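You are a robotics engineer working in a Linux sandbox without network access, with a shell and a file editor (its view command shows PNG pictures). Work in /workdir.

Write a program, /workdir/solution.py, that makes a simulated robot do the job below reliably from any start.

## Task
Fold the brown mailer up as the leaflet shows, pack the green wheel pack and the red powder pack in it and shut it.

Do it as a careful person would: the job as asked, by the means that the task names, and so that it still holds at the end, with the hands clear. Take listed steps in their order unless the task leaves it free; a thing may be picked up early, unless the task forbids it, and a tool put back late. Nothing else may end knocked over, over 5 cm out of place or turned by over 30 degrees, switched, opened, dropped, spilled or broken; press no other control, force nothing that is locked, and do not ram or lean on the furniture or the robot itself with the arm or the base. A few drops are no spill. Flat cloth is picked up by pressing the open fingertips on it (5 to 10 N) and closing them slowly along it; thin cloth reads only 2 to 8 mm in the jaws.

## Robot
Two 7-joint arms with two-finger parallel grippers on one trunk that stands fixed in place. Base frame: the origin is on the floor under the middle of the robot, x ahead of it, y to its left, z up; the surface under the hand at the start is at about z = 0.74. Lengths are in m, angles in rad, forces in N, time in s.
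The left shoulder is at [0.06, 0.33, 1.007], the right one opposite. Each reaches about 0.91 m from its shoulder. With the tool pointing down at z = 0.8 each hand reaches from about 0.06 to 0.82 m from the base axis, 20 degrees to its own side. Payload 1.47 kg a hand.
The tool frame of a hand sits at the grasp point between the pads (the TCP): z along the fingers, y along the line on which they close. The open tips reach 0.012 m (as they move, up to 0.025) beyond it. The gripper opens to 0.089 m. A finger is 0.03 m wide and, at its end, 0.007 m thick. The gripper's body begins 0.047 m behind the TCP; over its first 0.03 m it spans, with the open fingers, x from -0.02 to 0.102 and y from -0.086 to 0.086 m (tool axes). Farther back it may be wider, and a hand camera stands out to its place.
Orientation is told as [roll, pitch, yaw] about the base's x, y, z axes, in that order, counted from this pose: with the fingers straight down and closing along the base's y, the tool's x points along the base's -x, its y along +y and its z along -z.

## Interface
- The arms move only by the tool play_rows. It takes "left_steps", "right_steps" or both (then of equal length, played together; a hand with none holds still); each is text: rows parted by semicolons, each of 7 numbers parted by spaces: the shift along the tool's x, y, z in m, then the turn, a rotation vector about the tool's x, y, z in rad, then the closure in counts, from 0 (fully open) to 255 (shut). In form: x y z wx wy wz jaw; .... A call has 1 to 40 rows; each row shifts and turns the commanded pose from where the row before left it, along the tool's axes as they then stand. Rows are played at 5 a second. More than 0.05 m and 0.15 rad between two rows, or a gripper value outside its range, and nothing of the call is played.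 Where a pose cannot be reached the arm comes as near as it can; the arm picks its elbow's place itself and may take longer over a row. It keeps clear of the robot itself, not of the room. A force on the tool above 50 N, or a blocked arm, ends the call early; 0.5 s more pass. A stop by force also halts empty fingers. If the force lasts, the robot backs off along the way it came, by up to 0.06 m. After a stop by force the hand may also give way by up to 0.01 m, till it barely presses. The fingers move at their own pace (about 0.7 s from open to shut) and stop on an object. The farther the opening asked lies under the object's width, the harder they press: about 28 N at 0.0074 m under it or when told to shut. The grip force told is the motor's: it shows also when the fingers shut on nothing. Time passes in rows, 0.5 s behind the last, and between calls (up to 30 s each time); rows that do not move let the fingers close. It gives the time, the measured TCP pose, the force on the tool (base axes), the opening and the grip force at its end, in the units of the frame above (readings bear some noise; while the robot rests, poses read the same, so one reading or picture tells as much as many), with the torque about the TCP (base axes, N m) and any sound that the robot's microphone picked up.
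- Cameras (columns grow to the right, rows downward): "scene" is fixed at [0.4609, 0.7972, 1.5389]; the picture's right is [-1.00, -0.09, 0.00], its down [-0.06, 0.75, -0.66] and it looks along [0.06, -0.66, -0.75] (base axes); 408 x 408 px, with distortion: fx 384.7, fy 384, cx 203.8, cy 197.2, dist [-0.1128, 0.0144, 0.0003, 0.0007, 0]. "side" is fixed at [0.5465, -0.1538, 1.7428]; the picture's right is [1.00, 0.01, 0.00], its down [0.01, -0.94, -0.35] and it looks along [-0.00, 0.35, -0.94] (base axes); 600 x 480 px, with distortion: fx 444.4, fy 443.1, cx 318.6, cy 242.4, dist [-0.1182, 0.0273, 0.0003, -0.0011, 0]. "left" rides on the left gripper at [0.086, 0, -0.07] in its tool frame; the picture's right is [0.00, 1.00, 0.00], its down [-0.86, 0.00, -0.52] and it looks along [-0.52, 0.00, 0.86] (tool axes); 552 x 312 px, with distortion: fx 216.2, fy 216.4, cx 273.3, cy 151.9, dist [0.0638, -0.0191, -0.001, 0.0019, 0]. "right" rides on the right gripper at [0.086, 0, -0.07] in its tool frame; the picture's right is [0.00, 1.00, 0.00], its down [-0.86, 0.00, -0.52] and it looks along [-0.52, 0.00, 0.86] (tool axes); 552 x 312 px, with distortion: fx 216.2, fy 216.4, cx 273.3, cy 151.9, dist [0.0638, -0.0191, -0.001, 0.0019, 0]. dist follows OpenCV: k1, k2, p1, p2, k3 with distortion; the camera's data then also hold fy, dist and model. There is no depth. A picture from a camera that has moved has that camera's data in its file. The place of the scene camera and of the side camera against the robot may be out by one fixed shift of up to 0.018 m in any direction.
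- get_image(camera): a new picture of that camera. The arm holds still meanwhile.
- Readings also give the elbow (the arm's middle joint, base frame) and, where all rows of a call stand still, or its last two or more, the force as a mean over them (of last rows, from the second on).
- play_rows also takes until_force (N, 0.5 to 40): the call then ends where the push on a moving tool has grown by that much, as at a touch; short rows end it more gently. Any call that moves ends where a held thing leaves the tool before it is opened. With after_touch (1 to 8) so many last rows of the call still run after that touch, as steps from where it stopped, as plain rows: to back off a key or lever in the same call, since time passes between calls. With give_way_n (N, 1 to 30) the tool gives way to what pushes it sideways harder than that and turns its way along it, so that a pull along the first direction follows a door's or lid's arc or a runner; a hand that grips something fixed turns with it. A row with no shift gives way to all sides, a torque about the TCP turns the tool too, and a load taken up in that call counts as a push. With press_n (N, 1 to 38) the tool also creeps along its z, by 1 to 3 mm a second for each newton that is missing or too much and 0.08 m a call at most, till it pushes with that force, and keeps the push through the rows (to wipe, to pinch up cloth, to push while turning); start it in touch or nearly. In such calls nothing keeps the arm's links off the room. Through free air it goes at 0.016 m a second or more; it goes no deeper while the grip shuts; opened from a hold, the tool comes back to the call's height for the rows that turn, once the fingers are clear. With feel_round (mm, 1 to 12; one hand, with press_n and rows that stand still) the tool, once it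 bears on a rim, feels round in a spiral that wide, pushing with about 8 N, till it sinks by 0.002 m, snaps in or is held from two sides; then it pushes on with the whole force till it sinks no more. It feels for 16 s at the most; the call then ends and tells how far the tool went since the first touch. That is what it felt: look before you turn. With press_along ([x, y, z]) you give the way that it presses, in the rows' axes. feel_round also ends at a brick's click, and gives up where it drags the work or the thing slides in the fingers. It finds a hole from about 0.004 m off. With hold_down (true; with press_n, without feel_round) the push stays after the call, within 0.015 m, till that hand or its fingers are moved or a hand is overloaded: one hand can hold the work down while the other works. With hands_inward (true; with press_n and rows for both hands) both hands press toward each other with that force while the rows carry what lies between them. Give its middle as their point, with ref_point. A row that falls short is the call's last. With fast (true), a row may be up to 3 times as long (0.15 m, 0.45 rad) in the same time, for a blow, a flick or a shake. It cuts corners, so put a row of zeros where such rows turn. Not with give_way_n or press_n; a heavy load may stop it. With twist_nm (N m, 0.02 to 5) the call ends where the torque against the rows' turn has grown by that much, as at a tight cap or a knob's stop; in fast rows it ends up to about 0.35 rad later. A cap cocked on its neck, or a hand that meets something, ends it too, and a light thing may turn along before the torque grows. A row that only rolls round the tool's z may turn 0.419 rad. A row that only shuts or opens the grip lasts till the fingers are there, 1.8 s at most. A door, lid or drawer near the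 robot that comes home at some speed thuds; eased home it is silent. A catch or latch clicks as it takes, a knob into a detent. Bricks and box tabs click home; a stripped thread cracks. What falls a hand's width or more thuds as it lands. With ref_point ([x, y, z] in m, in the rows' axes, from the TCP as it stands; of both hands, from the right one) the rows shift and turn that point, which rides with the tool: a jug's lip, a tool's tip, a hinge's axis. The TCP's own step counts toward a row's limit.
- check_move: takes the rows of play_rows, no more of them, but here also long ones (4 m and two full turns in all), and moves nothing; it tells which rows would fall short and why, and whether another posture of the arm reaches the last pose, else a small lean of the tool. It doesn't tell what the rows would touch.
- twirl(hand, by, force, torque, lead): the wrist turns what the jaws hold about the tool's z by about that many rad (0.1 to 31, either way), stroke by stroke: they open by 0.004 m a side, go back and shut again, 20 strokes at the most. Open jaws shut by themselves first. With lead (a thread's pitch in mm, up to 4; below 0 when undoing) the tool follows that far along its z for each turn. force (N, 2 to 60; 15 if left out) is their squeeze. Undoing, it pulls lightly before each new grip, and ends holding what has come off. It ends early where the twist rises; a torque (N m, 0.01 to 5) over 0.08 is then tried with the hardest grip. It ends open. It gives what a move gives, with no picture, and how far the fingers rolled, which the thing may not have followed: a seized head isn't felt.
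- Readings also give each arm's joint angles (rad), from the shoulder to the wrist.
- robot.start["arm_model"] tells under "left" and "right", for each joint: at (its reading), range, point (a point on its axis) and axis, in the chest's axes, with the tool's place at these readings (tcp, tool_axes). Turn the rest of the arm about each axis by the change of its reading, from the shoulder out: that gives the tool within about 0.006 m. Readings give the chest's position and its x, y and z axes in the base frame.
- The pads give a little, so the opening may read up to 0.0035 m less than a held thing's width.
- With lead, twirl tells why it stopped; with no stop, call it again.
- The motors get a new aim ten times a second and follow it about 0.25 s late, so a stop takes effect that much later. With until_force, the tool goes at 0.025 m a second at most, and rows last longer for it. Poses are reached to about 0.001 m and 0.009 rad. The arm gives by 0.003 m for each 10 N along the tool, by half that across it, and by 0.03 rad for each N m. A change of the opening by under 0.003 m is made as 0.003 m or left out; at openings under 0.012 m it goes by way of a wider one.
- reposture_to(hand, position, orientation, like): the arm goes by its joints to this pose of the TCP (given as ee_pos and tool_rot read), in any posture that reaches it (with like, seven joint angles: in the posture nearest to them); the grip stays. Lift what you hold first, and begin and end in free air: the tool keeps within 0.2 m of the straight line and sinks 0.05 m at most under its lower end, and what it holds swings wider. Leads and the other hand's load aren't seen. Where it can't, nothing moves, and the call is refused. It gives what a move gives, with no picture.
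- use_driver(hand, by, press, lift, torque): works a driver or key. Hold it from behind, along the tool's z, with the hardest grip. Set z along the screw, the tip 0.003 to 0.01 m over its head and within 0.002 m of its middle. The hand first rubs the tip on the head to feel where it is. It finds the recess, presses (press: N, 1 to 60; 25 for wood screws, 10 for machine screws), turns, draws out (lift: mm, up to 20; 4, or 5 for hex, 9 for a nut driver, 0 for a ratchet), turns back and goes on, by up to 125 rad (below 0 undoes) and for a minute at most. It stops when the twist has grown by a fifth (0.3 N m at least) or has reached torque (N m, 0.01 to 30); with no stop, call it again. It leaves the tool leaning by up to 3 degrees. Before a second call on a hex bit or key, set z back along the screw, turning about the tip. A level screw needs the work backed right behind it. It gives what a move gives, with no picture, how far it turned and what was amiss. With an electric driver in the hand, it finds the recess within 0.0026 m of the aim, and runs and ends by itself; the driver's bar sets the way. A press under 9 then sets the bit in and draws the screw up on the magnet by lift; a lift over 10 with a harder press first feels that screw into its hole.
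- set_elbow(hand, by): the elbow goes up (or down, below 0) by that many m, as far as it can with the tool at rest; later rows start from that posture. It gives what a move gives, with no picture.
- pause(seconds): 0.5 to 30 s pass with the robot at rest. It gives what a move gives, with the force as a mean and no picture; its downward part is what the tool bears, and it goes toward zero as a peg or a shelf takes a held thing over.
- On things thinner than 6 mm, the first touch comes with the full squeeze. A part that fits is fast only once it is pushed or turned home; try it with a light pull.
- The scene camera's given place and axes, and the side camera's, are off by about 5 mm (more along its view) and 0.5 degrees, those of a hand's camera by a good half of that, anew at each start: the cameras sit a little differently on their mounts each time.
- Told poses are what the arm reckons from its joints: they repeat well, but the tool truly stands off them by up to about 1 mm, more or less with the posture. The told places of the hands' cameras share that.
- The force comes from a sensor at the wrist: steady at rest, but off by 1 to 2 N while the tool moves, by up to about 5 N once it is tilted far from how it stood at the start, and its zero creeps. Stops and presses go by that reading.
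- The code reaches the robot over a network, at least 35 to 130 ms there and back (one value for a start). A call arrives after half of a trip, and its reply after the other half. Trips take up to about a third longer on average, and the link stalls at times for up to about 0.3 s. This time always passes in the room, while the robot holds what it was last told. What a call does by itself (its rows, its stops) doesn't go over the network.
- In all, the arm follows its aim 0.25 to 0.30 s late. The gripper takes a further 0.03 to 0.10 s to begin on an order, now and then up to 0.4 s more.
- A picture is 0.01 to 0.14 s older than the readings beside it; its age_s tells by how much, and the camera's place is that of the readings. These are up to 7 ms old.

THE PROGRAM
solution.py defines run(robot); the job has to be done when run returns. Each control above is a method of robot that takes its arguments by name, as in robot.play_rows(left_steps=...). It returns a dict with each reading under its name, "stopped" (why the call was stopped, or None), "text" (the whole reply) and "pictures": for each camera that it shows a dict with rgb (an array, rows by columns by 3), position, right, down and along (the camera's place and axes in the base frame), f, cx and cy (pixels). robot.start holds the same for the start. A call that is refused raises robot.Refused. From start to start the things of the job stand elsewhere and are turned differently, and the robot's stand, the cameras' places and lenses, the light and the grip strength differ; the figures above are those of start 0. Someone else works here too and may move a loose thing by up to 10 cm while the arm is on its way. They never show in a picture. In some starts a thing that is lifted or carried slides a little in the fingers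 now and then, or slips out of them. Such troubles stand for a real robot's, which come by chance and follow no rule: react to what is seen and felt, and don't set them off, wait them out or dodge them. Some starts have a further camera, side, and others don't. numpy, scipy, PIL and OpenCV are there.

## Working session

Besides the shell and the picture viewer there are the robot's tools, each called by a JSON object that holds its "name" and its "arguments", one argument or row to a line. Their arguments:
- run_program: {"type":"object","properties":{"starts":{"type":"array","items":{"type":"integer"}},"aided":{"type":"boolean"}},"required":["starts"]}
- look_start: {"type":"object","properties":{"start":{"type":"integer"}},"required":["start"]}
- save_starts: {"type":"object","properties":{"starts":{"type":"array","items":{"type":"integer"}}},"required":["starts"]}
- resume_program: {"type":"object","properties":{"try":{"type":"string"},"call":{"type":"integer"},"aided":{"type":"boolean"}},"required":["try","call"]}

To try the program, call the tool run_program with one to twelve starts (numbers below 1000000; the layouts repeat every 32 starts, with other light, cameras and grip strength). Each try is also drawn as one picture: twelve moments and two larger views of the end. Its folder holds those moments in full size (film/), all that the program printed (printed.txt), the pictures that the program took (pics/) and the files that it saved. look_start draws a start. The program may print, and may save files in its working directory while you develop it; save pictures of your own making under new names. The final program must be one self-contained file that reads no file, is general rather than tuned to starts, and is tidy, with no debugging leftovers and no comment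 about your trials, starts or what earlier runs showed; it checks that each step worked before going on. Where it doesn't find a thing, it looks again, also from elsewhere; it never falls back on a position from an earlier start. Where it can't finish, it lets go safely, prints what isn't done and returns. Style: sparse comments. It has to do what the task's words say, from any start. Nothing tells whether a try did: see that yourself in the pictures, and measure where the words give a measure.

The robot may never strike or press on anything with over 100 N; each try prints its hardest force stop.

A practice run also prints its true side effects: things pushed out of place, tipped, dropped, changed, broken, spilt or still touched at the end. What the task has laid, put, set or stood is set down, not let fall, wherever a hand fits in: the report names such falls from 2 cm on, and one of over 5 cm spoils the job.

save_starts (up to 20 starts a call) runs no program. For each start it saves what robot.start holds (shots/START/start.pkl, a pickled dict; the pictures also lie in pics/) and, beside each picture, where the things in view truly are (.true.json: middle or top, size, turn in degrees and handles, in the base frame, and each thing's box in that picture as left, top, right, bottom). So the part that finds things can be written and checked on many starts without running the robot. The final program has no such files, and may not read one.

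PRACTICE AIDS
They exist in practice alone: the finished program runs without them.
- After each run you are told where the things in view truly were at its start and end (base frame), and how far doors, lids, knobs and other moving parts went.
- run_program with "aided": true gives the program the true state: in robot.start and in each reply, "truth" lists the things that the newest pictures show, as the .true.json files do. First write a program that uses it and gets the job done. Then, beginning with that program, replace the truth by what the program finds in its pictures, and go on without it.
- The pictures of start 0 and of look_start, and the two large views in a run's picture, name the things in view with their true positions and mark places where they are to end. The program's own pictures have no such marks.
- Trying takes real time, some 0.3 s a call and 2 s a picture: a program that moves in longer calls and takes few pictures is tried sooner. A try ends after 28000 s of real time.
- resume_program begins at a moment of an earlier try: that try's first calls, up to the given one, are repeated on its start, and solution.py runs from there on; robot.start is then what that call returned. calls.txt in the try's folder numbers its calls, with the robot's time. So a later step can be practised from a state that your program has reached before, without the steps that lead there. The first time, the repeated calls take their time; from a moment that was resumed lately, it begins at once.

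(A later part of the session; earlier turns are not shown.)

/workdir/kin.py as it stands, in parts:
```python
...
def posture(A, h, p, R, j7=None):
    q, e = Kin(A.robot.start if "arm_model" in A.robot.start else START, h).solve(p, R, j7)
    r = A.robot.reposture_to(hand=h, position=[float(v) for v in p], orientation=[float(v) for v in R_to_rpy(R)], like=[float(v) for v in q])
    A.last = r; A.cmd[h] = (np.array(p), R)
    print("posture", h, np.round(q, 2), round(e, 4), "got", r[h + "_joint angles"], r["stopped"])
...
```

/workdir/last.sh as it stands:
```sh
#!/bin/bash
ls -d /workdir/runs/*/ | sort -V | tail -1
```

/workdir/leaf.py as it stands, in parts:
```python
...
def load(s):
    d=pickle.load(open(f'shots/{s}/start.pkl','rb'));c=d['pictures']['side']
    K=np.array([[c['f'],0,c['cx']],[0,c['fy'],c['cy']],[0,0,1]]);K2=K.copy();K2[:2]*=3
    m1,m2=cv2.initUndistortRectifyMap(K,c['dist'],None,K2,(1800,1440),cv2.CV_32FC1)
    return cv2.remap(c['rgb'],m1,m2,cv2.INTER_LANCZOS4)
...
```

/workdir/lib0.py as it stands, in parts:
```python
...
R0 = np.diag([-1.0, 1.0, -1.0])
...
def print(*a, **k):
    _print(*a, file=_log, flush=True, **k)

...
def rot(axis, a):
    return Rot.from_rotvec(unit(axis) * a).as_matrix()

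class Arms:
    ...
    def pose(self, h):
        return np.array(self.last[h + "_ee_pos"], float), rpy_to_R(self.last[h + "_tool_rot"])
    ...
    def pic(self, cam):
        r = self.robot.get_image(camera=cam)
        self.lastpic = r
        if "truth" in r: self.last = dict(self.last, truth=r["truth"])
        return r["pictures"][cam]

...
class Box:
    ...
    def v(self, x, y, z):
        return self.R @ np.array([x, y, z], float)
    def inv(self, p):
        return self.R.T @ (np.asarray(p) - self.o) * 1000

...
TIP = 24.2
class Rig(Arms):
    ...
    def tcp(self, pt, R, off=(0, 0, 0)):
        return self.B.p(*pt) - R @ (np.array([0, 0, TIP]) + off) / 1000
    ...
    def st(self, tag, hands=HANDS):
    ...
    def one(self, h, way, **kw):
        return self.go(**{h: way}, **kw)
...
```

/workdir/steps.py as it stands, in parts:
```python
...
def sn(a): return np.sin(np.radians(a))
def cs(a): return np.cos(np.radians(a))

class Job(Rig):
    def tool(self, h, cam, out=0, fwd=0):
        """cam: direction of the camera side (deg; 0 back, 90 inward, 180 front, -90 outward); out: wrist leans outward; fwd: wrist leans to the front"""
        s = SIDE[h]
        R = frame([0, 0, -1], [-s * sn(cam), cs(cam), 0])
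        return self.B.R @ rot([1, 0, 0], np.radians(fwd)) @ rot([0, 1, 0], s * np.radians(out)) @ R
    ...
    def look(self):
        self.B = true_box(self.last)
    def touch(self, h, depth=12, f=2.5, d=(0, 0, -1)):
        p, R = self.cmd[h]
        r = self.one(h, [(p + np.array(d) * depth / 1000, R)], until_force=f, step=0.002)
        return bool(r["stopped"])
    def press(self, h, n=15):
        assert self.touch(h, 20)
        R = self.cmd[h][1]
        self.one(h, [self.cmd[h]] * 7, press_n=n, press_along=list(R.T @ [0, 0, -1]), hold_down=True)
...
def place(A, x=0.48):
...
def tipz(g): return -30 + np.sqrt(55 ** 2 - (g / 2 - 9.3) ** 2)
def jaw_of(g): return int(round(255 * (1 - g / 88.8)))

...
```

```bash
cd /workdir; cat steps.py; cat exp/e13.py
```

```text
SIDE = {"left": -1, "right": 1}
def sn(a): return np.sin(np.radians(a))
def cs(a): return np.cos(np.radians(a))

class Job(Rig):
    def tool(self, h, cam, out=0, fwd=0):
        """cam: direction of the camera side (deg; 0 back, 90 inward, 180 front, -90 outward); out: wrist leans outward; fwd: wrist leans to the front"""
        s = SIDE[h]
        R = frame([0, 0, -1], [-s * sn(cam), cs(cam), 0])
        return self.B.R @ rot([1, 0, 0], np.radians(fwd)) @ rot([0, 1, 0], s * np.radians(out)) @ R
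    def w(self, h, x, y, z, R, jaw=255, off=(0, 0, 0)):
        s = SIDE[h]
        return (self.tcp((s * x, y, z), R, np.array(off, float) * [1, s, 1]), R, jaw)
    def at(self, h, off=(0, 0, 0)):
        s = SIDE[h]
        return self.tip(h, np.array(off, float) * [1, s, 1]) * [s, 1, 1]
    def look(self):
        self.B = true_box(self.last)
    def touch(self, h, depth=12, f=2.5, d=(0, 0, -1)):
        p, R = self.cmd[h]
        r = self.one(h, [(p + np.array(d) * depth / 1000, R)], until_force=f, step=0.002)
        return bool(r["stopped"])
    def press(self, h, n=15):
        assert self.touch(h, 20)
        R = self.cmd[h][1]
        self.one(h, [self.cmd[h]] * 7, press_n=n, press_along=list(R.T @ [0, 0, -1]), hold_down=True)
    def up(self, h, dz, **k):
        p, R = self.cmd[h]
        self.one(h, [(p + [0, 0, dz / 1000], R)], **k)

PAIRS = [((131.5, -55), (-131.5, 55)), ((-131.5, -55), (131.5, 55)), ((-131.5, -55), (72, 214)), ((131.5, -55), (-72, 214))]
SHOULDER = {"left": np.array([0.06, 0.33]), "right": np.array([0.06, -0.33])}
def wrap(a): return (a + np.pi) % (2 * np.pi) - np.pi
def between(a, b, f):
    c = a.p(0, 60, 0) * (1 - f) + b.p(0, 60, 0) * f; yaw = a.yaw + f * wrap(b.yaw - a.yaw)
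    o = c - rot([0, 0, 1], yaw) @ [0, 0.06, 0]
    return Box(o[0], o[1], yaw)

def plan_stroke(B, T):
    best = None
    for pair in PAIRS:
        for seats in (pair, pair[::-1]):
            for f in (1, .8, .6, .4):
                m = 1
                for g in np.linspace(0, f, 6):
                    C = between(B, T, g); P = [C.p(*(np.array(s) + 12 * np.sign(s)), 0) for s in seats]
                    m = min([m, P[0][1] - P[1][1] - 0.17] + [0.70 - np.linalg.norm(p[:2] - SHOULDER[h]) for p, h in zip(P, HANDS)])
                if m > 0 and (best is None or f + m > best[0]): best = (f + m, seats, f)
    return best

def place(A, x=0.48):
    T = Box(x, 0, -np.pi / 2)
    for _ in range(3):
        A.look(); B = A.B
        if np.linalg.norm(B.o - T.o) < 0.012 and abs(wrap(B.yaw - T.yaw)) < 0.06: return
        _, seats, f = plan_stroke(B, T); print("stroke", seats, f)
        mid = between(B, T, f / 2)
        q = np.round(wrap(-mid.yaw) / (np.pi / 2)) * np.pi / 2
        half = np.abs(rot([0, 0, 1], q)[:2, :2]) @ [15, 6]
        def way(s, C, gap, z):
            R = C.R @ frame([0, 0, -1], [np.cos(q), np.sin(q), 0])
            return (C.p(*(np.array(s) + np.sign(s) * (half + gap)), z) - R[:, 2] * TIP / 1000, R, 255)
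        z0 = {}
        for h, s in zip(HANDS, seats):
            w = way(s, B, 6, 120); posture(A, h, w[0], w[1])
            A.one(h, [way(s, B, 6, 6)]); A.touch(h); z0[h] = A.tip(h)[2]
        A.st("seated")
        A.go(**{h: [way(s, B, 1, z0[h])] + [way(s, between(B, T, g), 1, z0[h]) for g in np.linspace(0, f, 25)] for h, s in zip(HANDS, seats)})
        C = between(B, T, f); A.st("moved")
        A.go(**{h: [way(s, C, 6, z0[h] + 1), way(s, C, 6, 120)] for h, s in zip(HANDS, seats)})
        A.look(); print("got", A.B.o, np.degrees(A.B.yaw), "want", C.o, np.degrees(C.yaw))

def hold_flap(A, h):
    R = A.tool(h, -90, 10)
    A.one(h, [A.w(h, 170, 0, 70, R, 70), A.w(h, 170, 0, 8, R, 70)])
    A.press(h, 20); A.st("hold", [h]); A.look()

def hold_floor(A, h, x, y, out, fwd, n=20):
    R = A.tool(h, -90, out, fwd)
    A.one(h, [A.w(h, x, y, 100, R), A.w(h, x, y, 12, R)])
    A.press(h, n); A.st("hold", [h]); A.look()

def tipz(g): return -30 + np.sqrt(55 ** 2 - (g / 2 - 9.3) ** 2)
def jaw_of(g): return int(round(255 * (1 - g / 88.8)))

class Lid:
    """poses of the right fingertip's corner behind the far edge of the right wing"""
    off = (-15, -5.5, 0)
    def __init__(self, A):
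        self.A = A; self.x0, self.L, self.z0 = 78.7, 95.9, .6
    def ori(self, yaw, back, roll):
        n = self.A.B.v(.34, .94, 0); e = self.A.B.v(.94, -.34, 0)
        return rot([0, 0, 1], np.radians(yaw)) @ rot(e, -np.radians(back)) @ rot(n, np.radians(roll)) @ frame([0, 0, -1], n)
    def P(self, b, k, R, dz=0, dy=0):
        t = b + k
        return self.A.w("right", self.x0, 54 + 63 * cs(b) + self.L * cs(t) - dy, self.z0 + 63 * sn(b) + self.L * sn(t) - dz, R, 255, self.off)
    def Q(self, b, k, dz=None, dy=None):
        t = b + k
        R = self.ori(np.interp(t, [30, 70], [-4, 15]), np.interp(t, [40, 90], [15, 5]), 32)
        return self.P(b, k, R, np.interp(t, [50, 90], [0, 8]) if dz is None else dz, np.interp(t, [16, 30], [.7, 0]) if dy is None else dy)

def back_lift(A):
    h = "right"; C = Lid(A); off = C.off; X = 78; Y = 212
    n = A.B.v(.34, .94, 0)
    R = C.ori(10, 0, 0)
    posture(A, h, A.w(h, 130, 180, 120, R)[0], R)
    A.one(h, [A.w(h, X + 1.7, Y + 5, 60, R, 255, off)]); A.pic("right")
    A.one(h, [A.w(h, X + 1.7, Y + 5, 5, R, 255, off)])
    assert A.touch(h); C.z0 = A.at(h, off)[2]; A.st("table", [h])
    along = lambda t: dict(press_n=3.5, press_along=list(A.cmd[h][1].T @ (-n * cs(t) - [0, 0, sn(t)])))
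    A.one(h, [A.w(h, X, Y, C.z0, R, 255, off)] * 6, **along(0)); A.st("edge", [h])
    C.x0, y0, _ = A.at(h, off); C.L = y0 - 117
    for ks in (np.arange(.5, 4.1, .5), np.arange(4.5, 8.1, .5)):
        A.one(h, [C.P(k, k, C.ori(10, np.interp(k, [3, 8], [0, 15]), np.interp(k, [1, 8], [0, 32])), 0, 1) for k in ks], **along(ks[3] * 1.5)); A.st("lid%d" % ks[-1], [h])
    A.one(h, [C.P(8, 8, C.ori(y, 15, 32), 0, 1.3) for y in (7, 4, 1, -2, -4)], **along(10)); A.st("walk", [h])
    K = lambda b: np.interp(b, [8, 25], [8, 17])
    A.one(h, [C.Q(b, K(b)) for b in [*range(9, 21, 1), *range(22, 46, 2), *range(48, 67, 3)]]); A.st("b66", [h])
    A.one(h, [C.Q(b, 10, 8, -3) for b in range(66, 17, -6)]); A.st("free", [h])

def back_fold(A):
    h = "right"; C = Lid(A)
    A.one(h, [C.Q(b, 14, 8, 0) for b in [*range(18, 60, 3), *range(60, 129, 4)]]); A.st("b128", [h])
    A.last = A.robot.pause(seconds=20)
    A.one(h, [C.Q(b, 10, 8, 0) for b in range(128, 55, -8)]); A.st("free", [h])
    A.one(h, [A.w(h, 190, 130, 150, A.cmd[h][1]), A.w(h, 190, -60, 150, A.cmd[h][1])])

def blade(A, h, hinge, d, cam, g):
    """pose(radial, z, lean) of the outer finger's pad edge; hinge and d in the hand's mirrored frame"""
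    s = SIDE[h]; D = A.B.v(s * d[0], d[1], 0); R0 = A.tool(h, cam)
    side = np.sign(R0[:, 1] @ D); j = jaw_of(g); off = np.array([0, side * g / 2, tipz(g) - TIP])
    def W(r, z, a):
        R = rot(np.cross([0, 0, 1], D), np.radians(a)) @ R0
        return (A.tcp((s * (hinge[0] + r * d[0]), hinge[1] + r * d[1], z), R, off), R, j)
    def now():
        p = A.tip(h, off) * [s, 1, 1]
        return (p[:2] - hinge) @ np.array(d, float), p[2]
    return W, now, D

def scoop(A, h, hinge, d, L, cam, top, n, g=50, lean=25):
    W, now, D = blade(A, h, hinge, d, cam, g)
    w = W(L, 110, 6); posture(A, h, w[0], w[1])
    A.one(h, [W(L + 5, 60, 6)]); A.pic(h)
    A.one(h, [W(14, 12, 6)]); assert A.touch(h); z0 = now()[1] - 3 + .2; A.st("top %.1f" % z0, [h])
    A.one(h, [W(14, 8, 6), W(L + 4, 8, 6), W(L + 4, z0, 6)])
    along = lambda t, f=n: dict(press_n=f, press_along=list(A.cmd[h][1].T @ (-D * cs(t) - [0, 0, sn(t)])))
    A.one(h, [W(L + .5, z0, 6)] * 4, **along(0, 3)); A.one(h, [A.cmd[h]] * 4, **along(0))
    r0 = now()[0]; A.st("edge %.1f" % r0, [h])
    for ts in (np.arange(1, 12, 1.5), np.arange(13, 26, 2), np.arange(27, top + 1, 2)):
        A.one(h, [W(r0 - L * (1 - cs(t)) - 1.2, z0 + L * sn(t), np.interp(t, [3, 25], [6, lean])) for t in ts], **along(ts[len(ts) // 2]))
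        A.st("t%.0f" % ts[-1], [h])
    A.still(h, 10)
    A.one(h, [W(L + 10, L * sn(top) - 5, lean)]); A.st("rest", [h])
    return W

def front_lift(A):
    scoop(A, "right", (40, -54), (0, -1), 62.7, -90, 41, 7); A.up("right", 80)

def front_fold(A):
    h = "right"; L = 62.7
    W, now, D = blade(A, h, (-30, -54), (0, -1), -90, 40)
    w = W(L + 8, 110, 25); posture(A, h, w[0], w[1])
    A.one(h, [W(L + 8, 42, 25), W(L + 8, 5, 25)]); A.pic(h); A.st("rest", [h])
    def P(t):
        if t <= 65: return W(L * cs(t) + 1.5 * sn(t) - 8 * sn(25), 1.5 + L * sn(t) - 1.5 * cs(t) - 8 * cs(25), 25)
        return W(54.7 * cs(t) + 1.5 * sn(t), 1.5 + 54.7 * sn(t) - 1.5 * cs(t), 25)
    A.one(h, [P(t) for t in range(12, 61, 4)]); A.st("f60", [h])
    A.one(h, [P(t) for t in range(65, 121, 5)]); A.st("f120", [h])
    A.one(h, [P(t) for t in (124, 128, 132, 136)]); A.st("f136", [h])
    A.one(h, [P(t) for t in (138, 140, 142)]); A.st("f142", [h]); A.pic("side"); A.pic("scene")
    A.last = A.robot.pause(seconds=20)
    A.one(h, [P(t) for t in range(135, 69, -8)] + [W(25, 110, 10)]); A.st("free", [h])

def ear(A, h, front, b=79, top=140):
    sy = -1 if front else 1
    u = np.array([0, sy * cs(b), sn(b)]); nrm = np.array([0, -sy * sn(b), cs(b)]); X = np.array([1., 0, 0])
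    R = A.tool(h, 180 if front else 180)
    def P(e, r=36, gap=0):
        d = X * cs(e) + nrm * sn(e); back = X * sn(e) - nrm * cs(e)
        c = np.array([80, sy * 54, 1.5]) + u * 25 + d * r + back * (1.5 + gap)
        sup = np.array([6 * np.clip(back[0] * 5, -1, 1), 15 * np.clip(back[1] * 5, -1, 1), 0])
        return A.w(h, *(c + sup), R)
    p, _, _ = P(0, 36, 12)
    A.one(h, [(p + [0, 0, .09], R, 255), (p, R, 255)])
    A.one(h, [P(e) for e in range(0, 91, 10)]); A.st("e90", [h])
    A.one(h, [P(e) for e in range(100, top + 1, 10)]); A.st("e%d" % top, [h])
def run(robot):
    A = Job(robot); A.look()
    R = A.tool("left", -90, 20)
    posture(A, "left", A.w("left", 100, -5, 120, R)[0], R)
    hold_floor(A, "left", 10, -5, 20, 0, 22)
    front_lift(A)
    back_lift(A)
    A.up("left", 70); hold_flap(A, "left")
    back_fold(A)
    front_fold(A)
    A.pic("side"); A.pic("scene"); A.st("end")
```

View /workdir/start0/pics/000_scene.png

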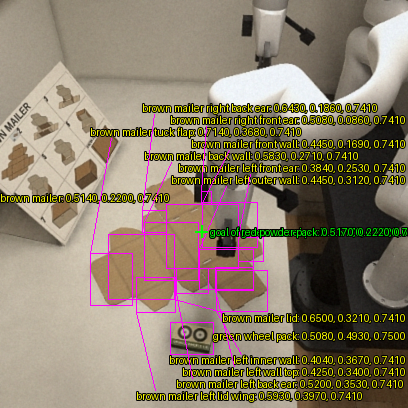

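```bash
cd /workdir; ls runs; ls v; ls runs/024*; cut -c1-220 $(./last.sh)log.txt | sed 's/oF.*| M/| M/'
```

```text
003_start21
004_start16
005_start16
006_start16
007_start16
008_start16
009_start16
010_start16
011_start16
012_start17
013_start17
014_start17
015_start17
016_start17
017_start17
018_start17
019_start17
020_start17
021_start17
022_start17
023_start17
024_start17
a.png
b.png
side0.png
side1.png
templ.png
calls.txt
film
film.png
log.txt
pics
printed.txt
solution.py
posture left [ 0.39  0.04 -0.    2.31  0.5   0.71  1.64] 0.0 got [0.356, 0.044, 0.037, 2.302, 0.496, 0.709, 1.641] None
hold       t=29 l[-9.6 -4.   7.9] F[-4.7 -6.5 20.6] | M[0.485, -0.003, 0.741] y-87.0 t0 
posture right [ 0.73 -0.03 -0.    2.38 -0.1   0.71  2.33] 0.0 got [0.52, -0.03, 0.208, 2.381, -0.091, 0.714, 2.318] None
top 1.1    t=36 r[ 40.2 -42.9   5. ] F[0.3 0.1 0.5] w50.8 | M[0.485, -0.003, 0.741] y-87.0 t0 
edge 58.3  t=41 r[ 40.9 -87.3   1.3] F[ 1.7 -5.4  0.5] w51.5 | M[0.488, -0.003, 0.741] y-87.0 t0 
t12        t=43 r[ 38.7 -78.5  18.7] F[ 0.8 -0.4  0.5] w50.8 | M[0.491, -0.003, 0.741] y-87.0 t0 
t25        t=45 r[ 40.8 -64.1  32.4] F[ 1.  -0.7  0.4] w50.8 | M[0.491, -0.003, 0.741] y-87.0 t0 
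t41        t=48 r[ 39.5 -57.1  40.5] F[ 1.  -0.4  0.6] w50.8 | M[0.491, -0.003, 0.741] y-87.0 t0 
rest       t=51 r[  40.1 -103.4   45. ] F[ 0.9 -0.4  0.8] w50.8 | M[0.491, -0.003, 0.741] y-87.0 t0 
posture right [ 0.33  0.67 -0.01  1.33  0.    1.14  0.45] 0.0 got [0.326, 0.674, -0.005, 1.326, 0.005, 1.138, 0.456] None
table      t=62 r[ 87.5 230.2   3.6] F[ 0.1 -0.2  0. ] | M[0.491, -0.003, 0.741] y-87.0 t0 
edge       t=64 r[ 83.5 219.4   3.7] F[0.  0.1 0.1] | M[0.491, -0.003, 0.741] y-87.0 t0 
lid4       t=66 r[ 78.4 205.6  17.9] F[-0.3 -0.3  0.5] | M[0.491, -0.003, 0.741] y-87.0 t0 
lid8       t=68 r[ 78. 202.  30.] F[-0.3 -0.3  0.3] | M[0.491, -0.003, 0.741] y-87.0 t0 
walk       t=70 r[ 82.5 202.7  28.7] F[-0.  -0.6  0.5] | M[0.491, -0.003, 0.741] y-87.0 t0 
b66        t=77 r[ 80.9 103.7 137.2] F[-0.1 -0.3  0.5] | M[0.491, -0.003, 0.741] y-87.0 t0 
free       t=80 r[ 85.  206.3  49.4] F[ 0.1 -0.7  0.5] | M[0.491, -0.003, 0.741] y-87.0 t0 
hold       t=86 l[-170.7    0.2    0. ] F[-3.2 -6.1 20.5] w67.3 | M[0.491, -0.004, 0.742] y-87.0 t0 
b128       t=93 r[ 84.2 -46.3  97.7] F[ 0.4 -0.3  0.4] | M[0.491, -0.004, 0.742] y-87.0 t0 
free       t=117 r[ 84.7 142.3 126.9] F[-0.2 -0.2  0.7] | M[0.491, -0.004, 0.742] y-87.0 t0 
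posture right [ 0.92 -0.01  0.    2.42 -0.67  0.55  2.99] 0.0 got [0.323, -0.017, 0.599, 2.421, -0.654, 0.536, 2.974] None
rest       t=125 r[ -30.  -105.9   13.8] F[ 0.6 -0.6  0.4] w40.0 | M[0.491, -0.004, 0.742] y-87.0 t0 
f60        t=129 r[-29.9 -65.4  56.3] F[ 0.7 -0.6  0.4] w40.0 | M[0.491, -0.004, 0.742] y-87.0 t0 
f120       t=132 r[-30.2  -9.7  57.8] F[ 0.8 -0.5  0.6] w40.0 | M[0.491, -0.004, 0.742] y-87.0 t0 
f136       t=134 r[-30.3   2.2  48.8] F[ 0.8 -0.6  0.5] w40.0 | M[0.491, -0.004, 0.742] y-87.0 t0 
f142       t=135 r[-30.2   6.6  44.6] F[ 0.6 -0.5  0.6] w40.0 | M[0.491, -0.004, 0.742] y-87.0 t0 
free       t=159 r[-30.  -59.7 112.9] F[ 0.3 -0.3  0.1] w40.0 | M[0.492, -0.004, 0.742] y-87.0 t0 
end        t=159 l[-171.6   -3.8    0.2] F[-2.8 -3.2 19.8] w66.2 r[-30.  -59.7 112.9] F[ 0.3 -0.3  0.1] w40.0 | M[0.492, -0.004, 0.742] y-87.0 t0 
```

View /workdir/v/templ.png

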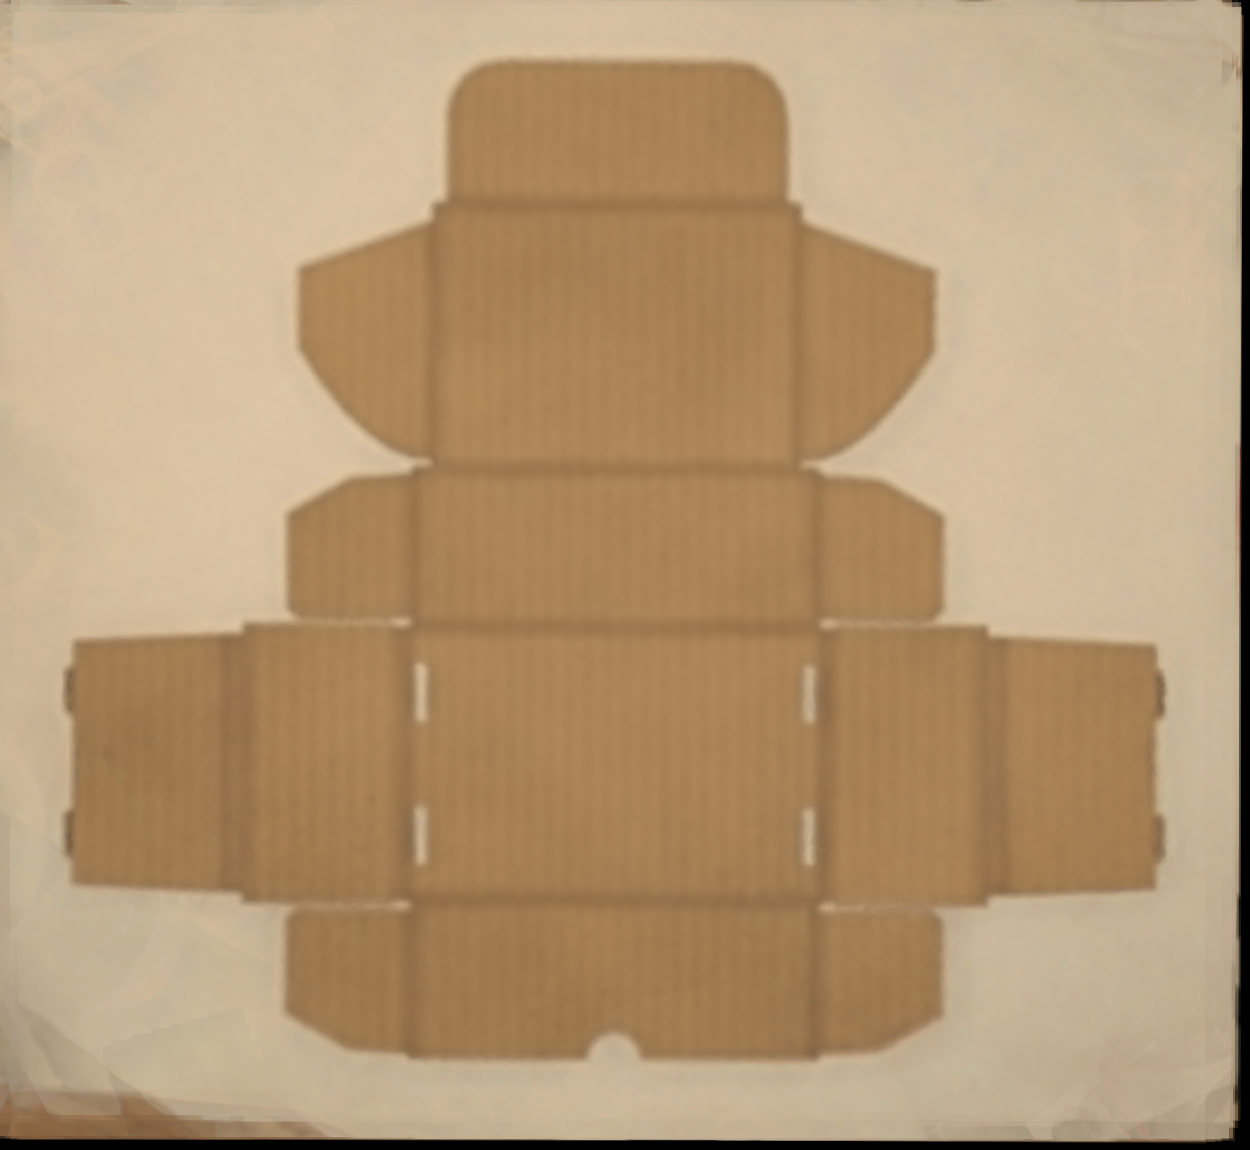

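View /workdir/runs/022_start17/film.png

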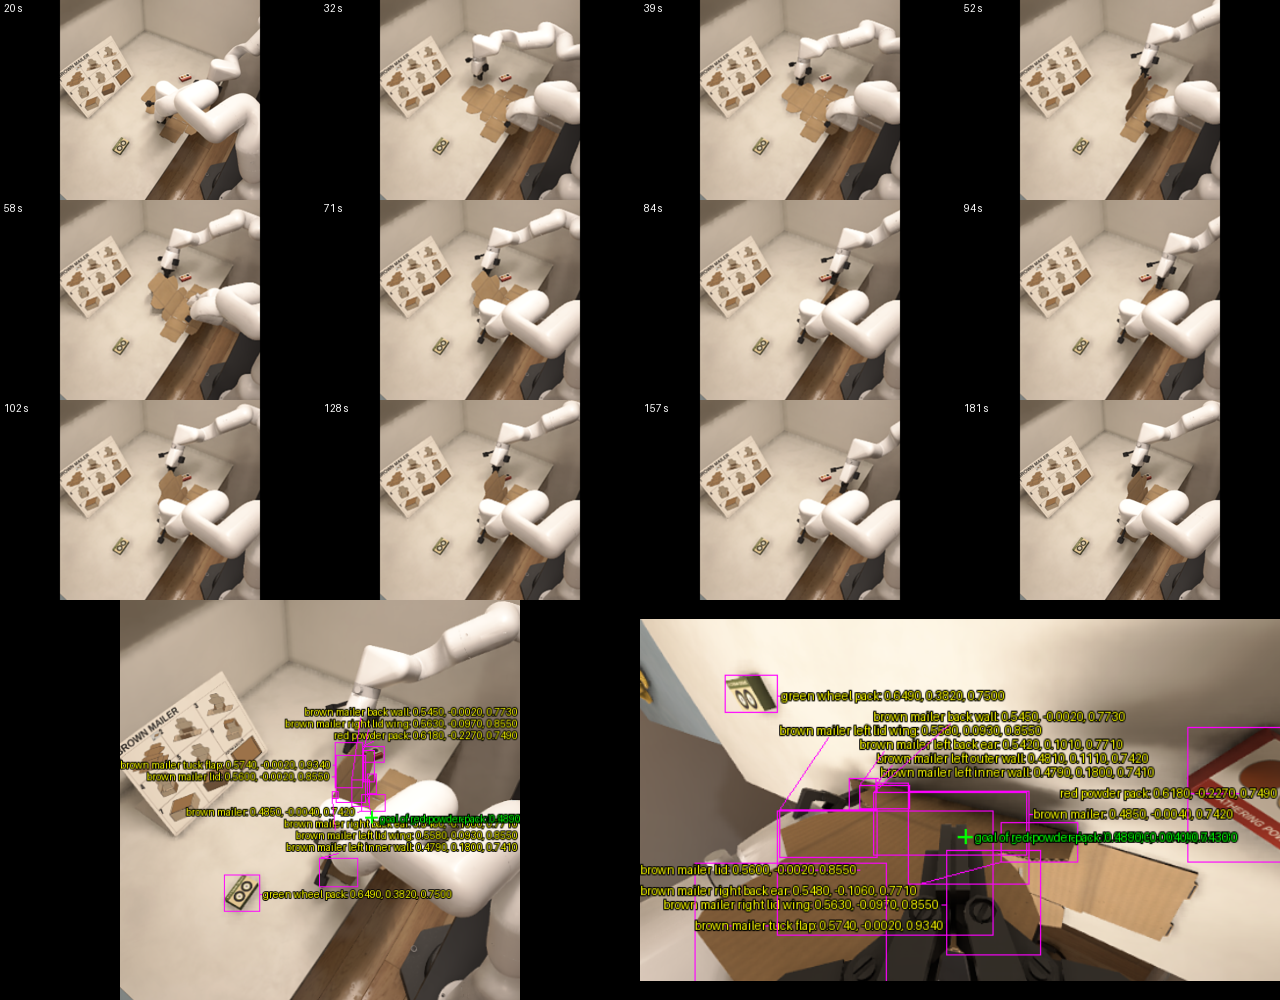

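```bash
cd /workdir; cat tab.py; cat camlib.py; cat last.sh mk.sh; python3 - <<'E'
import pickle,numpy as np
P=pickle.load(open('poses.pkl','rb'))
print(type(P)); 
for k in list(P)[:32]: print(k,P[k] if isinstance(P,dict) else '')
E
```

```text
import pickle,numpy as np,cv2
from camlib import *
xs=np.arange(-0.65,0.75,0.004)[::-1];ys=np.arange(1.15,0.2,-0.004)
ims=[]
for s in range(32):
    d=pickle.load(open(f'shots/{s}/start.pkl','rb'))
    Y,X=np.meshgrid(xs,ys)
    uv=project(d['pictures']['side'],np.stack([X,Y,np.full_like(X,0.74)],-1)).astype(np.float32)
    o=cv2.remap(d['pictures']['side']['rgb'],uv[...,0],uv[...,1],cv2.INTER_LINEAR)
    for x in (0.3,0.4,0.5,0.8,0.9): 
        r=int((1.15-x)/0.004); o[r,::4]=(255,0,0) if x in(0.4,0.9) else (0,0,255)
    o[::4,int(0.75/0.004)]=(255,0,0)
    cv2.putText(o,str(s),(5,20),0,0.6,(255,0,0),2); ims.append(o)
ims+= [ims[0]*0]*4
W=np.vstack([np.hstack(ims[i:i+6]) for i in range(0,36,6)])
cv2.imwrite('v/a.png',W[...,::-1])
import numpy as np, cv2
def project(cam,P):
    P=np.asarray(P,float)
    d=P-np.asarray(cam['position'])
    x=d@np.asarray(cam['right']); y=d@np.asarray(cam['down']); z=d@np.asarray(cam['along'])
    z=np.maximum(z,1e-6)
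    x=x/z;y=y/z
    k1,k2,p1,p2,k3=cam.get('dist',[0]*5)
    r2=x*x+y*y
    g=1+k1*r2+k2*r2*r2+k3*r2**3
    u=x*g+2*p1*x*y+p2*(r2+2*x*x); v=y*g+p1*(r2+2*y*y)+2*p2*x*y
    u=np.where(r2>2.6,1e3,u)
    return np.stack([cam['f']*u+cam['cx'],cam.get('fy',cam['f'])*v+cam['cy']],-1)
def ortho(cam,pose,xs,ys,z):
    X,Y=np.meshgrid(xs,ys)
    c,s=np.cos(pose[2]),np.sin(pose[2])
    P=np.stack([pose[0]+c*X-s*Y,pose[1]+s*X+c*Y,np.full_like(X,z)],-1)
    uv=project(cam,P).astype(np.float32)
    return cv2.remap(cam['rgb'],uv[...,0],uv[...,1],cv2.INTER_CUBIC)
#!/bin/bash
ls -d /workdir/runs/*/ | sort -V | tail -1
#!/bin/bash
cat "$@" > /workdir/solution.py
<class 'dict'>
0 (np.float64(0.514), np.float64(0.22), np.float64(-0.9338701381995197))
1 (np.float64(0.631), np.float64(0.02), np.float64(0.7034292639144923))
2 (np.float64(0.525), np.float64(0.081), np.float64(0.853091186091417))
3 (np.float64(0.572), np.float64(0.066), np.float64(-2.275859283910092))
4 (np.float64(0.547), np.float64(0.012), np.float64(-1.8200484681801101))
5 (np.float64(0.629), np.float64(0.005), np.float64(-3.8958394243456347))
6 (np.float64(0.505), np.float64(-0.071), np.float64(-2.252921750173501))
7 (np.float64(0.523), np.float64(0.143), np.float64(-1.7976891295541595))
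8 (np.float64(0.533), np.float64(0.006), np.float64(-1.8370483759458218))
9 (np.float64(0.479), np.float64(0.038), np.float64(-2.134812255830557))
10 (np.float64(0.477), np.float64(0.003), np.float64(-1.1228542326252298))
11 (np.float64(0.594), np.float64(-0.046), np.float64(1.1519173063162575))
12 (np.float64(0.592), np.float64(-0.053), np.float64(-3.2192802955193396))
13 (np.float64(0.532), np.float64(0.063), np.float64(-1.0202965228052645))
14 (np.float64(0.606), np.float64(0.133), np.float64(-2.6324610413394547))
15 (np.float64(0.612), np.float64(-0.108), np.float64(-1.9979066784066992))
16 (np.float64(0.496), np.float64(0.01), np.float64(-1.3400414554225097))
17 (np.float64(0.545), np.float64(0.072), np.float64(-1.4723018420615936))
18 (np.float64(0.581), np.float64(0.054), np.float64(-1.543352238573454))
19 (np.float64(0.535), np.float64(0.072), np.float64(-1.0471975511965976))
20 (np.float64(0.499), np.float64(0.034), np.float64(-1.7532676216546923))
21 (np.float64(0.587), np.float64(0.112), np.float64(-1.7176602279725612))
22 (np.float64(0.564), np.float64(0.103), np.float64(-2.1467549799530254))
23 (np.float64(0.557), np.float64(0.006), np.float64(-0.9471524207194033))
24 (np.float64(0.572), np.float64(0.174), np.float64(-3.5304136949650173))
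25 (np.float64(0.547), np.float64(-0.02), np.float64(-2.5016044109086417))
26 (np.float64(0.573), np.float64(0.153), np.float64(-1.150980275519728))
27 (np.float64(0.512), np.float64(0.114), np.float64(-1.2860658882721843))
28 (np.float64(0.57), np.float64(0.095), np.float64(-2.356194490192345))
29 (np.float64(0.564), np.float64(0.039), np.float64(-1.1344640137963142))
30 (np.float64(0.536), np.float64(0.056), np.float64(-1.31733130445626))
31 (np.float64(0.56), np.float64(-0.093), np.float64(-0.044746231454615204))
```

```bash
cd /workdir; python3 tab.py; python3 -c "
import cv2; a=cv2.imread('v/a.png'); print(a.shape); cv2.imwrite('v/a.png',cv2.resize(a,None,fx=0.8,fy=0.8,interpolation=cv2.INTER_AREA))"
```

```text
(1428, 2100, 3)
```

View /workdir/v/a.png

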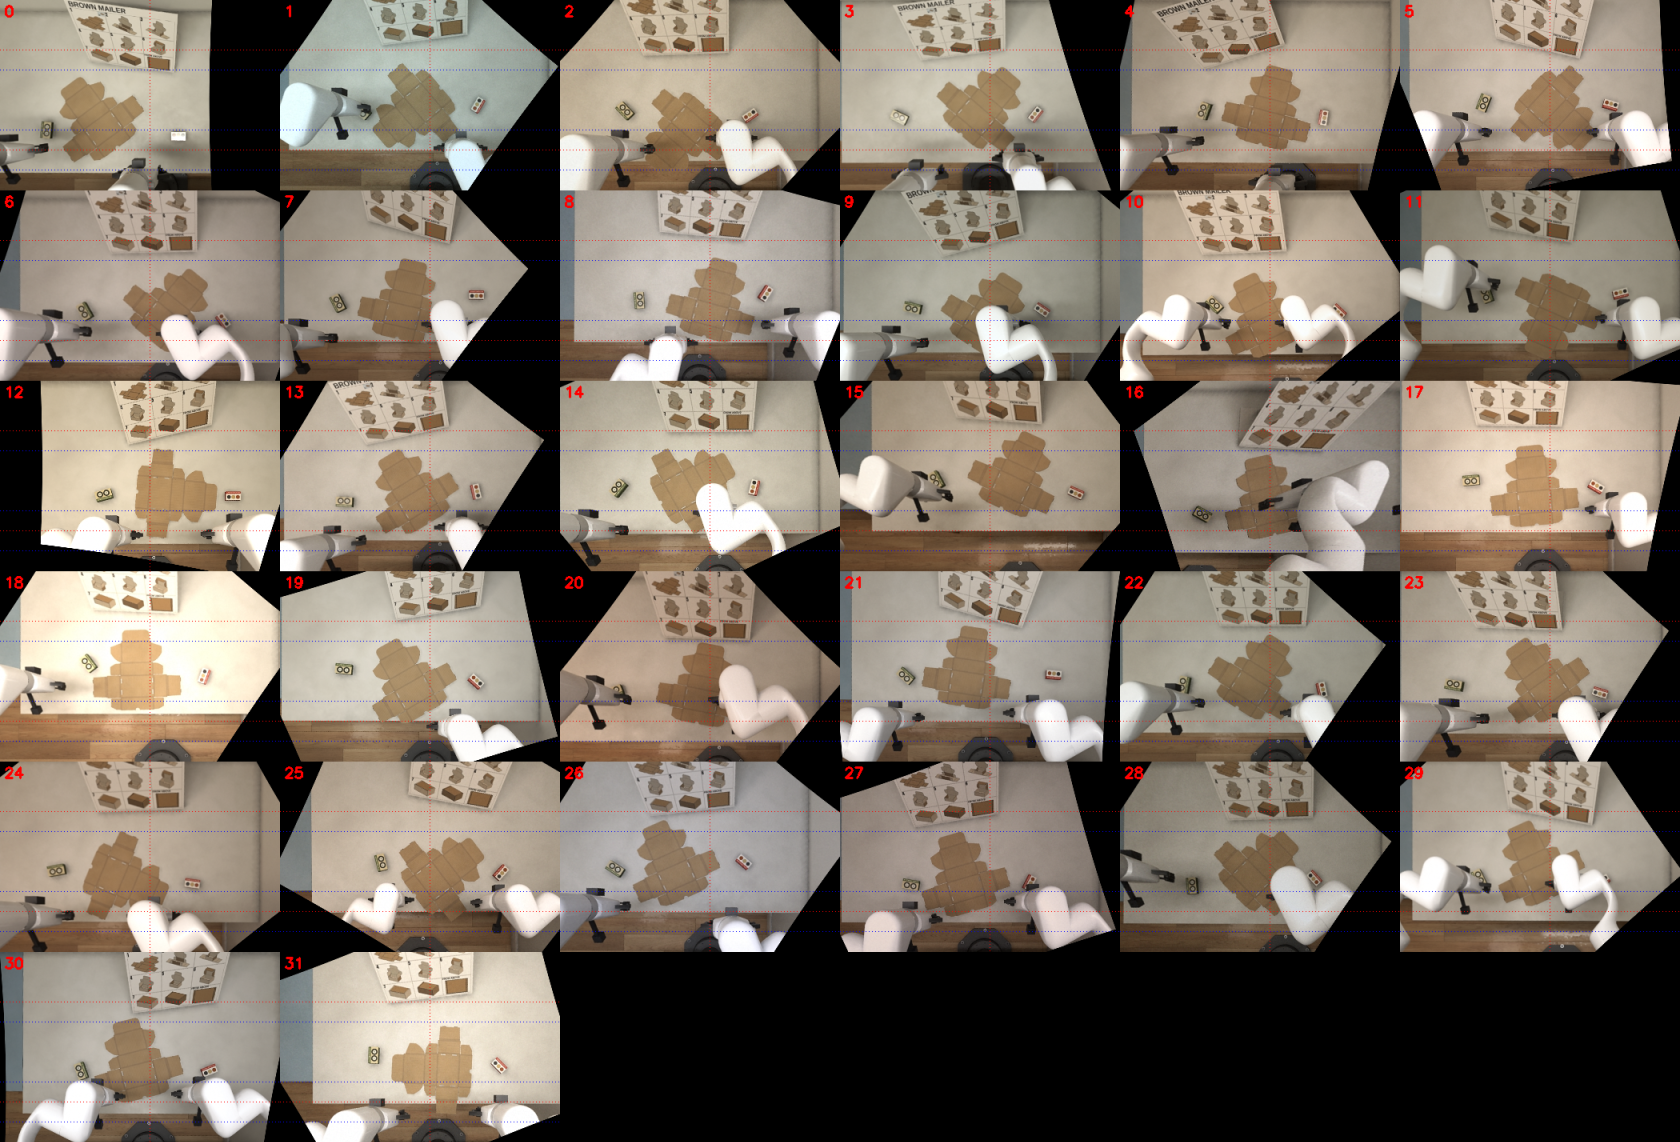

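```bash
cd /workdir; cat >> steps.py <<'E'

UP = np.array([0, 0, 1.])
def rd(axis, a): return rot(axis, np.radians(a))

class Pad:
    """the outer finger's pad of an open hand, facing an edge whose outward direction is d (box frame)"""
    def __init__(self, A, h, d, cam, g=50, high=1):
        self.A, self.h, self.g = A, h, g
        self.D = A.B.v(d[0], d[1], 0); self.e = np.cross(UP, self.D); self.R0 = A.tool(h, cam)
        self.sy = np.sign(self.R0[:, 1] @ self.D); self.high = high; self.sx = np.sign(self.R0[:, 0] @ self.e) * high
        self.d = np.array([d[0], d[1], 0.]); self.eb = np.cross(UP, self.d) * high
    def ori(self, lean, roll=0, yaw=0):
        return rd(UP, yaw * self.high) @ rd(self.e, lean) @ rd(self.D, roll * self.high) @ self.R0
    def local(self, u=0, v=0):
        return np.array([u * self.sx, self.sy * self.g / 2, tipz(self.g) - v]) / 1000
    def __call__(self, pt, lean, roll=0, yaw=0, u=0, v=0):
        R = self.ori(lean, roll, yaw)
        return self.A.B.p(*pt) - R @ self.local(u, v), R, jaw_of(self.g)
    def now(self, u=0, v=0):
        p, R = self.A.pose(self.h)
        return self.A.B.inv(p + R @ self.local(u, v))
    def push(self, n, t=0):
        return dict(press_n=n, press_along=list(self.A.cmd[self.h][1].T @ (-self.D * cs(t) - UP * sn(t))))

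def pry(A, P, edge, L, n=3.5, tag=""):
    """edge: point of the card's edge where the high corner of the pad is set; returns the edge's place and lift"""
    h = P.h; edge = np.array([*edge, 0.]); W = 14
    A.one(h, [P(edge + 5 * P.d + 60 * UP, 6, 0, 5, W), P(edge + 5 * P.d + 6 * UP, 6, 0, 5, W)])
    A.touch(h, 9); z0 = P.now(W)[2]; A.st("table %.1f" % z0, [h])
    A.one(h, [P(edge + P.d * .5 + (z0 + .1) * UP, 6, 0, 5, W)] * 6, **P.push(n))
    edge = P.now(W); A.st("edge %s" % np.round(edge, 1), [h])
    at = lambda z: edge + z * UP - P.d * (L - np.sqrt(L * L - z * z) + .6)
    way = [P(at(z), a, r, 5, W) for z, a, r in ((1.5, 7, 2), (4, 9, 6), (7, 12, 11), (10, 15, 15), (11, 16, 16))]
    A.one(h, way, **P.push(n)); A.st("up", [h])
    A.one(h, [P(at(11), 16, 16, y, W) for y in (3, 1.5, 0)] + [P(at(11) - 29 * P.eb, 16, 16, y, -W, 8) for y in (-1.5, -3)], **P.push(n)); A.st("over", [h])
    A.one(h, [P(at(z) - 29 * P.eb, a, r, y, -W, 8) for z, a, r, y in ((13, 20, 12, -3), (16, 24, 8, -2), (19, 27, 4, -1), (22, 30, 0, 0))], **P.push(n - 1, 8)); A.st("under", [h])
    return edge
E
cat > exp/e14.py <<'E'
def run(robot):
    A = Job(robot); A.look()
    place(A)
E
./mk.sh lib0.py kin.py steps.py exp/e14.py
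```

```text
(no output)
```

{"name": "run_program", "arguments": {
  "starts": [4],
  "aided": true
}}

```text
start 4: the program ran to its end; ended at 22 s after 8 calls; force stops 0; side effects: none; picture: runs/025_start4/film.png
truly, at the start (base frame, m): brown mailer middle [0.547, 0.012, 0.741], turned -104.0 degrees; green wheel pack middle [0.6, 0.312, 0.75], turned -20.0 degrees; brown mailer inside top [0.551, 0.011, 0.743], turned -104.0 degrees; red powder pack middle [0.57, -0.27, 0.749], turned 171.0 degrees; brown mailer left front ear middle [0.492, 0.133, 0.741], turned to -0.0 degrees (shut 90.0, open 0.0); brown mailer left inner wall middle [0.593, 0.19, 0.741], turned to 0.0 degrees (shut 90.0, open 0.0); brown mailer left wall top middle [0.584, 0.157, 0.741], turned to 0.0 degrees (shut 90.0, open 0.0); brown mailer left outer wall middle [0.576, 0.123, 0.741], turned to -0.0 degrees (shut 90.0, open 0.0); brown mailer front wall middle [0.465, 0.033, 0.741], turned to 0.0 degrees (shut 90.0, open 0.0); brown mailer left back ear middle [0.655, 0.092, 0.741], turned to 0.0 degrees (shut 90.0, open 0.0); brown mailer right front ear middle [0.44, -0.068, 0.741], turned to -0.0 degrees (shut 90.0, open 0.0); brown mailer right inner wall middle [0.502, -0.166, 0.741], turned to 0.0 degrees (shut 90.0, open 0.0); brown mailer right wall top middle [0.51, -0.133, 0.741], turned to 0.0 degrees (shut 90.0, open 0.0); brown mailer right outer wall middle [0.519, -0.099, 0.741], turned to -0.0 degrees (shut 90.0, open 0.0); brown mailer back wall middle [0.63, -0.009, 0.741], turned to -0.0 degrees (shut 90.0, open 0.0); brown mailer left lid wing middle [0.735, 0.062, 0.741], turned to 0.0 degrees (shut 90.0, open 0.0)
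truly, at the end (base frame, m): brown mailer middle [0.487, -0.001, 0.742], turned -92.0 degrees; green wheel pack middle [0.6, 0.312, 0.75], turned -20.0 degrees; brown mailer inside top [0.491, -0.002, 0.743], turned -92.0 degrees; red powder pack middle [0.57, -0.27, 0.749], turned 171.0 degrees; brown mailer left front ear middle [0.407, 0.105, 0.742], turned to -0.0 degrees (shut 90.0, open 0.0); brown mailer right back ear middle [0.567, -0.108, 0.742], turned to -0.0 degrees (shut 90.0, open 0.0); brown mailer right wall top middle [0.481, -0.151, 0.742], turned to 0.0 degrees (shut 90.0, open 0.0); brown mailer right outer wall middle [0.482, -0.116, 0.742], turned to -0.0 degrees (shut 90.0, open 0.0); brown mailer right inner wall middle [0.48, -0.185, 0.742], turned to -0.0 degrees (shut 90.0, open 0.0); brown mailer left wall top middle [0.492, 0.148, 0.742], turned to -0.0 degrees (shut 90.0, open 0.0); brown mailer left outer wall middle [0.491, 0.113, 0.742], turned to 0.0 degrees (shut 90.0, open 0.0); brown mailer left inner wall middle [0.494, 0.183, 0.742], turned to -0.0 degrees (shut 90.0, open 0.0); brown mailer right lid wing middle [0.652, -0.103, 0.742], turned to 0.0 degrees (shut 90.0, open 0.0); brown mailer back wall middle [0.572, -0.005, 0.742], turned to -0.0 degrees (shut 90.0, open 0.0); brown mailer front wall middle [0.401, 0.002, 0.742], turned to -0.1 degrees (shut 90.0, open 0.0); brown mailer right front ear middle [0.399, -0.102, 0.742], turned to 0.0 degrees (shut 90.0, open 0.0)
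truly, parts that move: brown mailer left front ear turns from 90 (shut) to 0 (open) degrees: -0 at the start, -0.1 to -0 on the way, -0 at the end; brown mailer left inner wall turns from 90 (shut) to 0 (open) degrees: 0 at the start, 0 to 0 on the way, -0 at the end; brown mailer left wall top turns from 90 (shut) to 0 (open) degrees: 0 at the start, 0 to 0 on the way, -0 at the end; brown mailer left outer wall turns from 90 (shut) to 0 (open) degrees: -0 at the start, -0 to -0 on the way, 0 at the end; brown mailer front wall turns from 90 (shut) to 0 (open) degrees: 0 at the start, -0.1 to 0 on the way, -0.1 at the end; brown mailer left back ear turns from 90 (shut) to 0 (open) degrees: 0 at the start, 0 to 0 on the way, 0 at the end; brown mailer right front ear turns from 90 (shut) to 0 (open) degrees: -0 at the start, -0 to -0 on the way, 0 at the end; brown mailer right inner wall turns from 90 (shut) to 0 (open) degrees: 0 at the start, 0 to 0 on the way, -0 at the end
```

```bash
cd /workdir; cat >> steps.py <<'E'

def hold_at(A, h, x, y, R, g, n, z=16):
    off = (0, 0, tipz(g) - TIP)
    A.one(h, [(A.tcp((x, y, 70), R, off), R, jaw_of(g)), (A.tcp((x, y, z), R, off), R, jaw_of(g))])
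    A.press(h, n); A.st("hold", [h]); A.look()

def front_lift(A):
    R = A.tool("left", -90, 12, -5)
    posture(A, "left", A.w("left", 15, 26, 120, R)[0], R)
    hold_at(A, "left", -15, 26, R, 80, 18)
    h = "right"; P = Pad(A, h, (0, -1), -90, 50, -1)
    w = P((40, -125, 110), 6); posture(A, h, w[0], w[1])
    e = pry(A, P, (28, -116.7), 171)
    for ts in (range(14, 40, 4), range(42, 67, 4)):
        A.one(h, [P((43, e[1] + 62.7 * (1 - cs(t)), 62.7 * sn(t) + 10), 30, v=10) for t in ts]); A.st("t%d" % ts[-1], [h])
    A.pic("scene")
    A.one(h, [P((43, -130, 45), 30)]); A.st("free", [h])
E
cat > exp/e14.py <<'E'
def run(robot):
    A = Job(robot); A.look()
    front_lift(A)
E
./mk.sh lib0.py kin.py steps.py exp/e14.py
```

```text
(no output)
```

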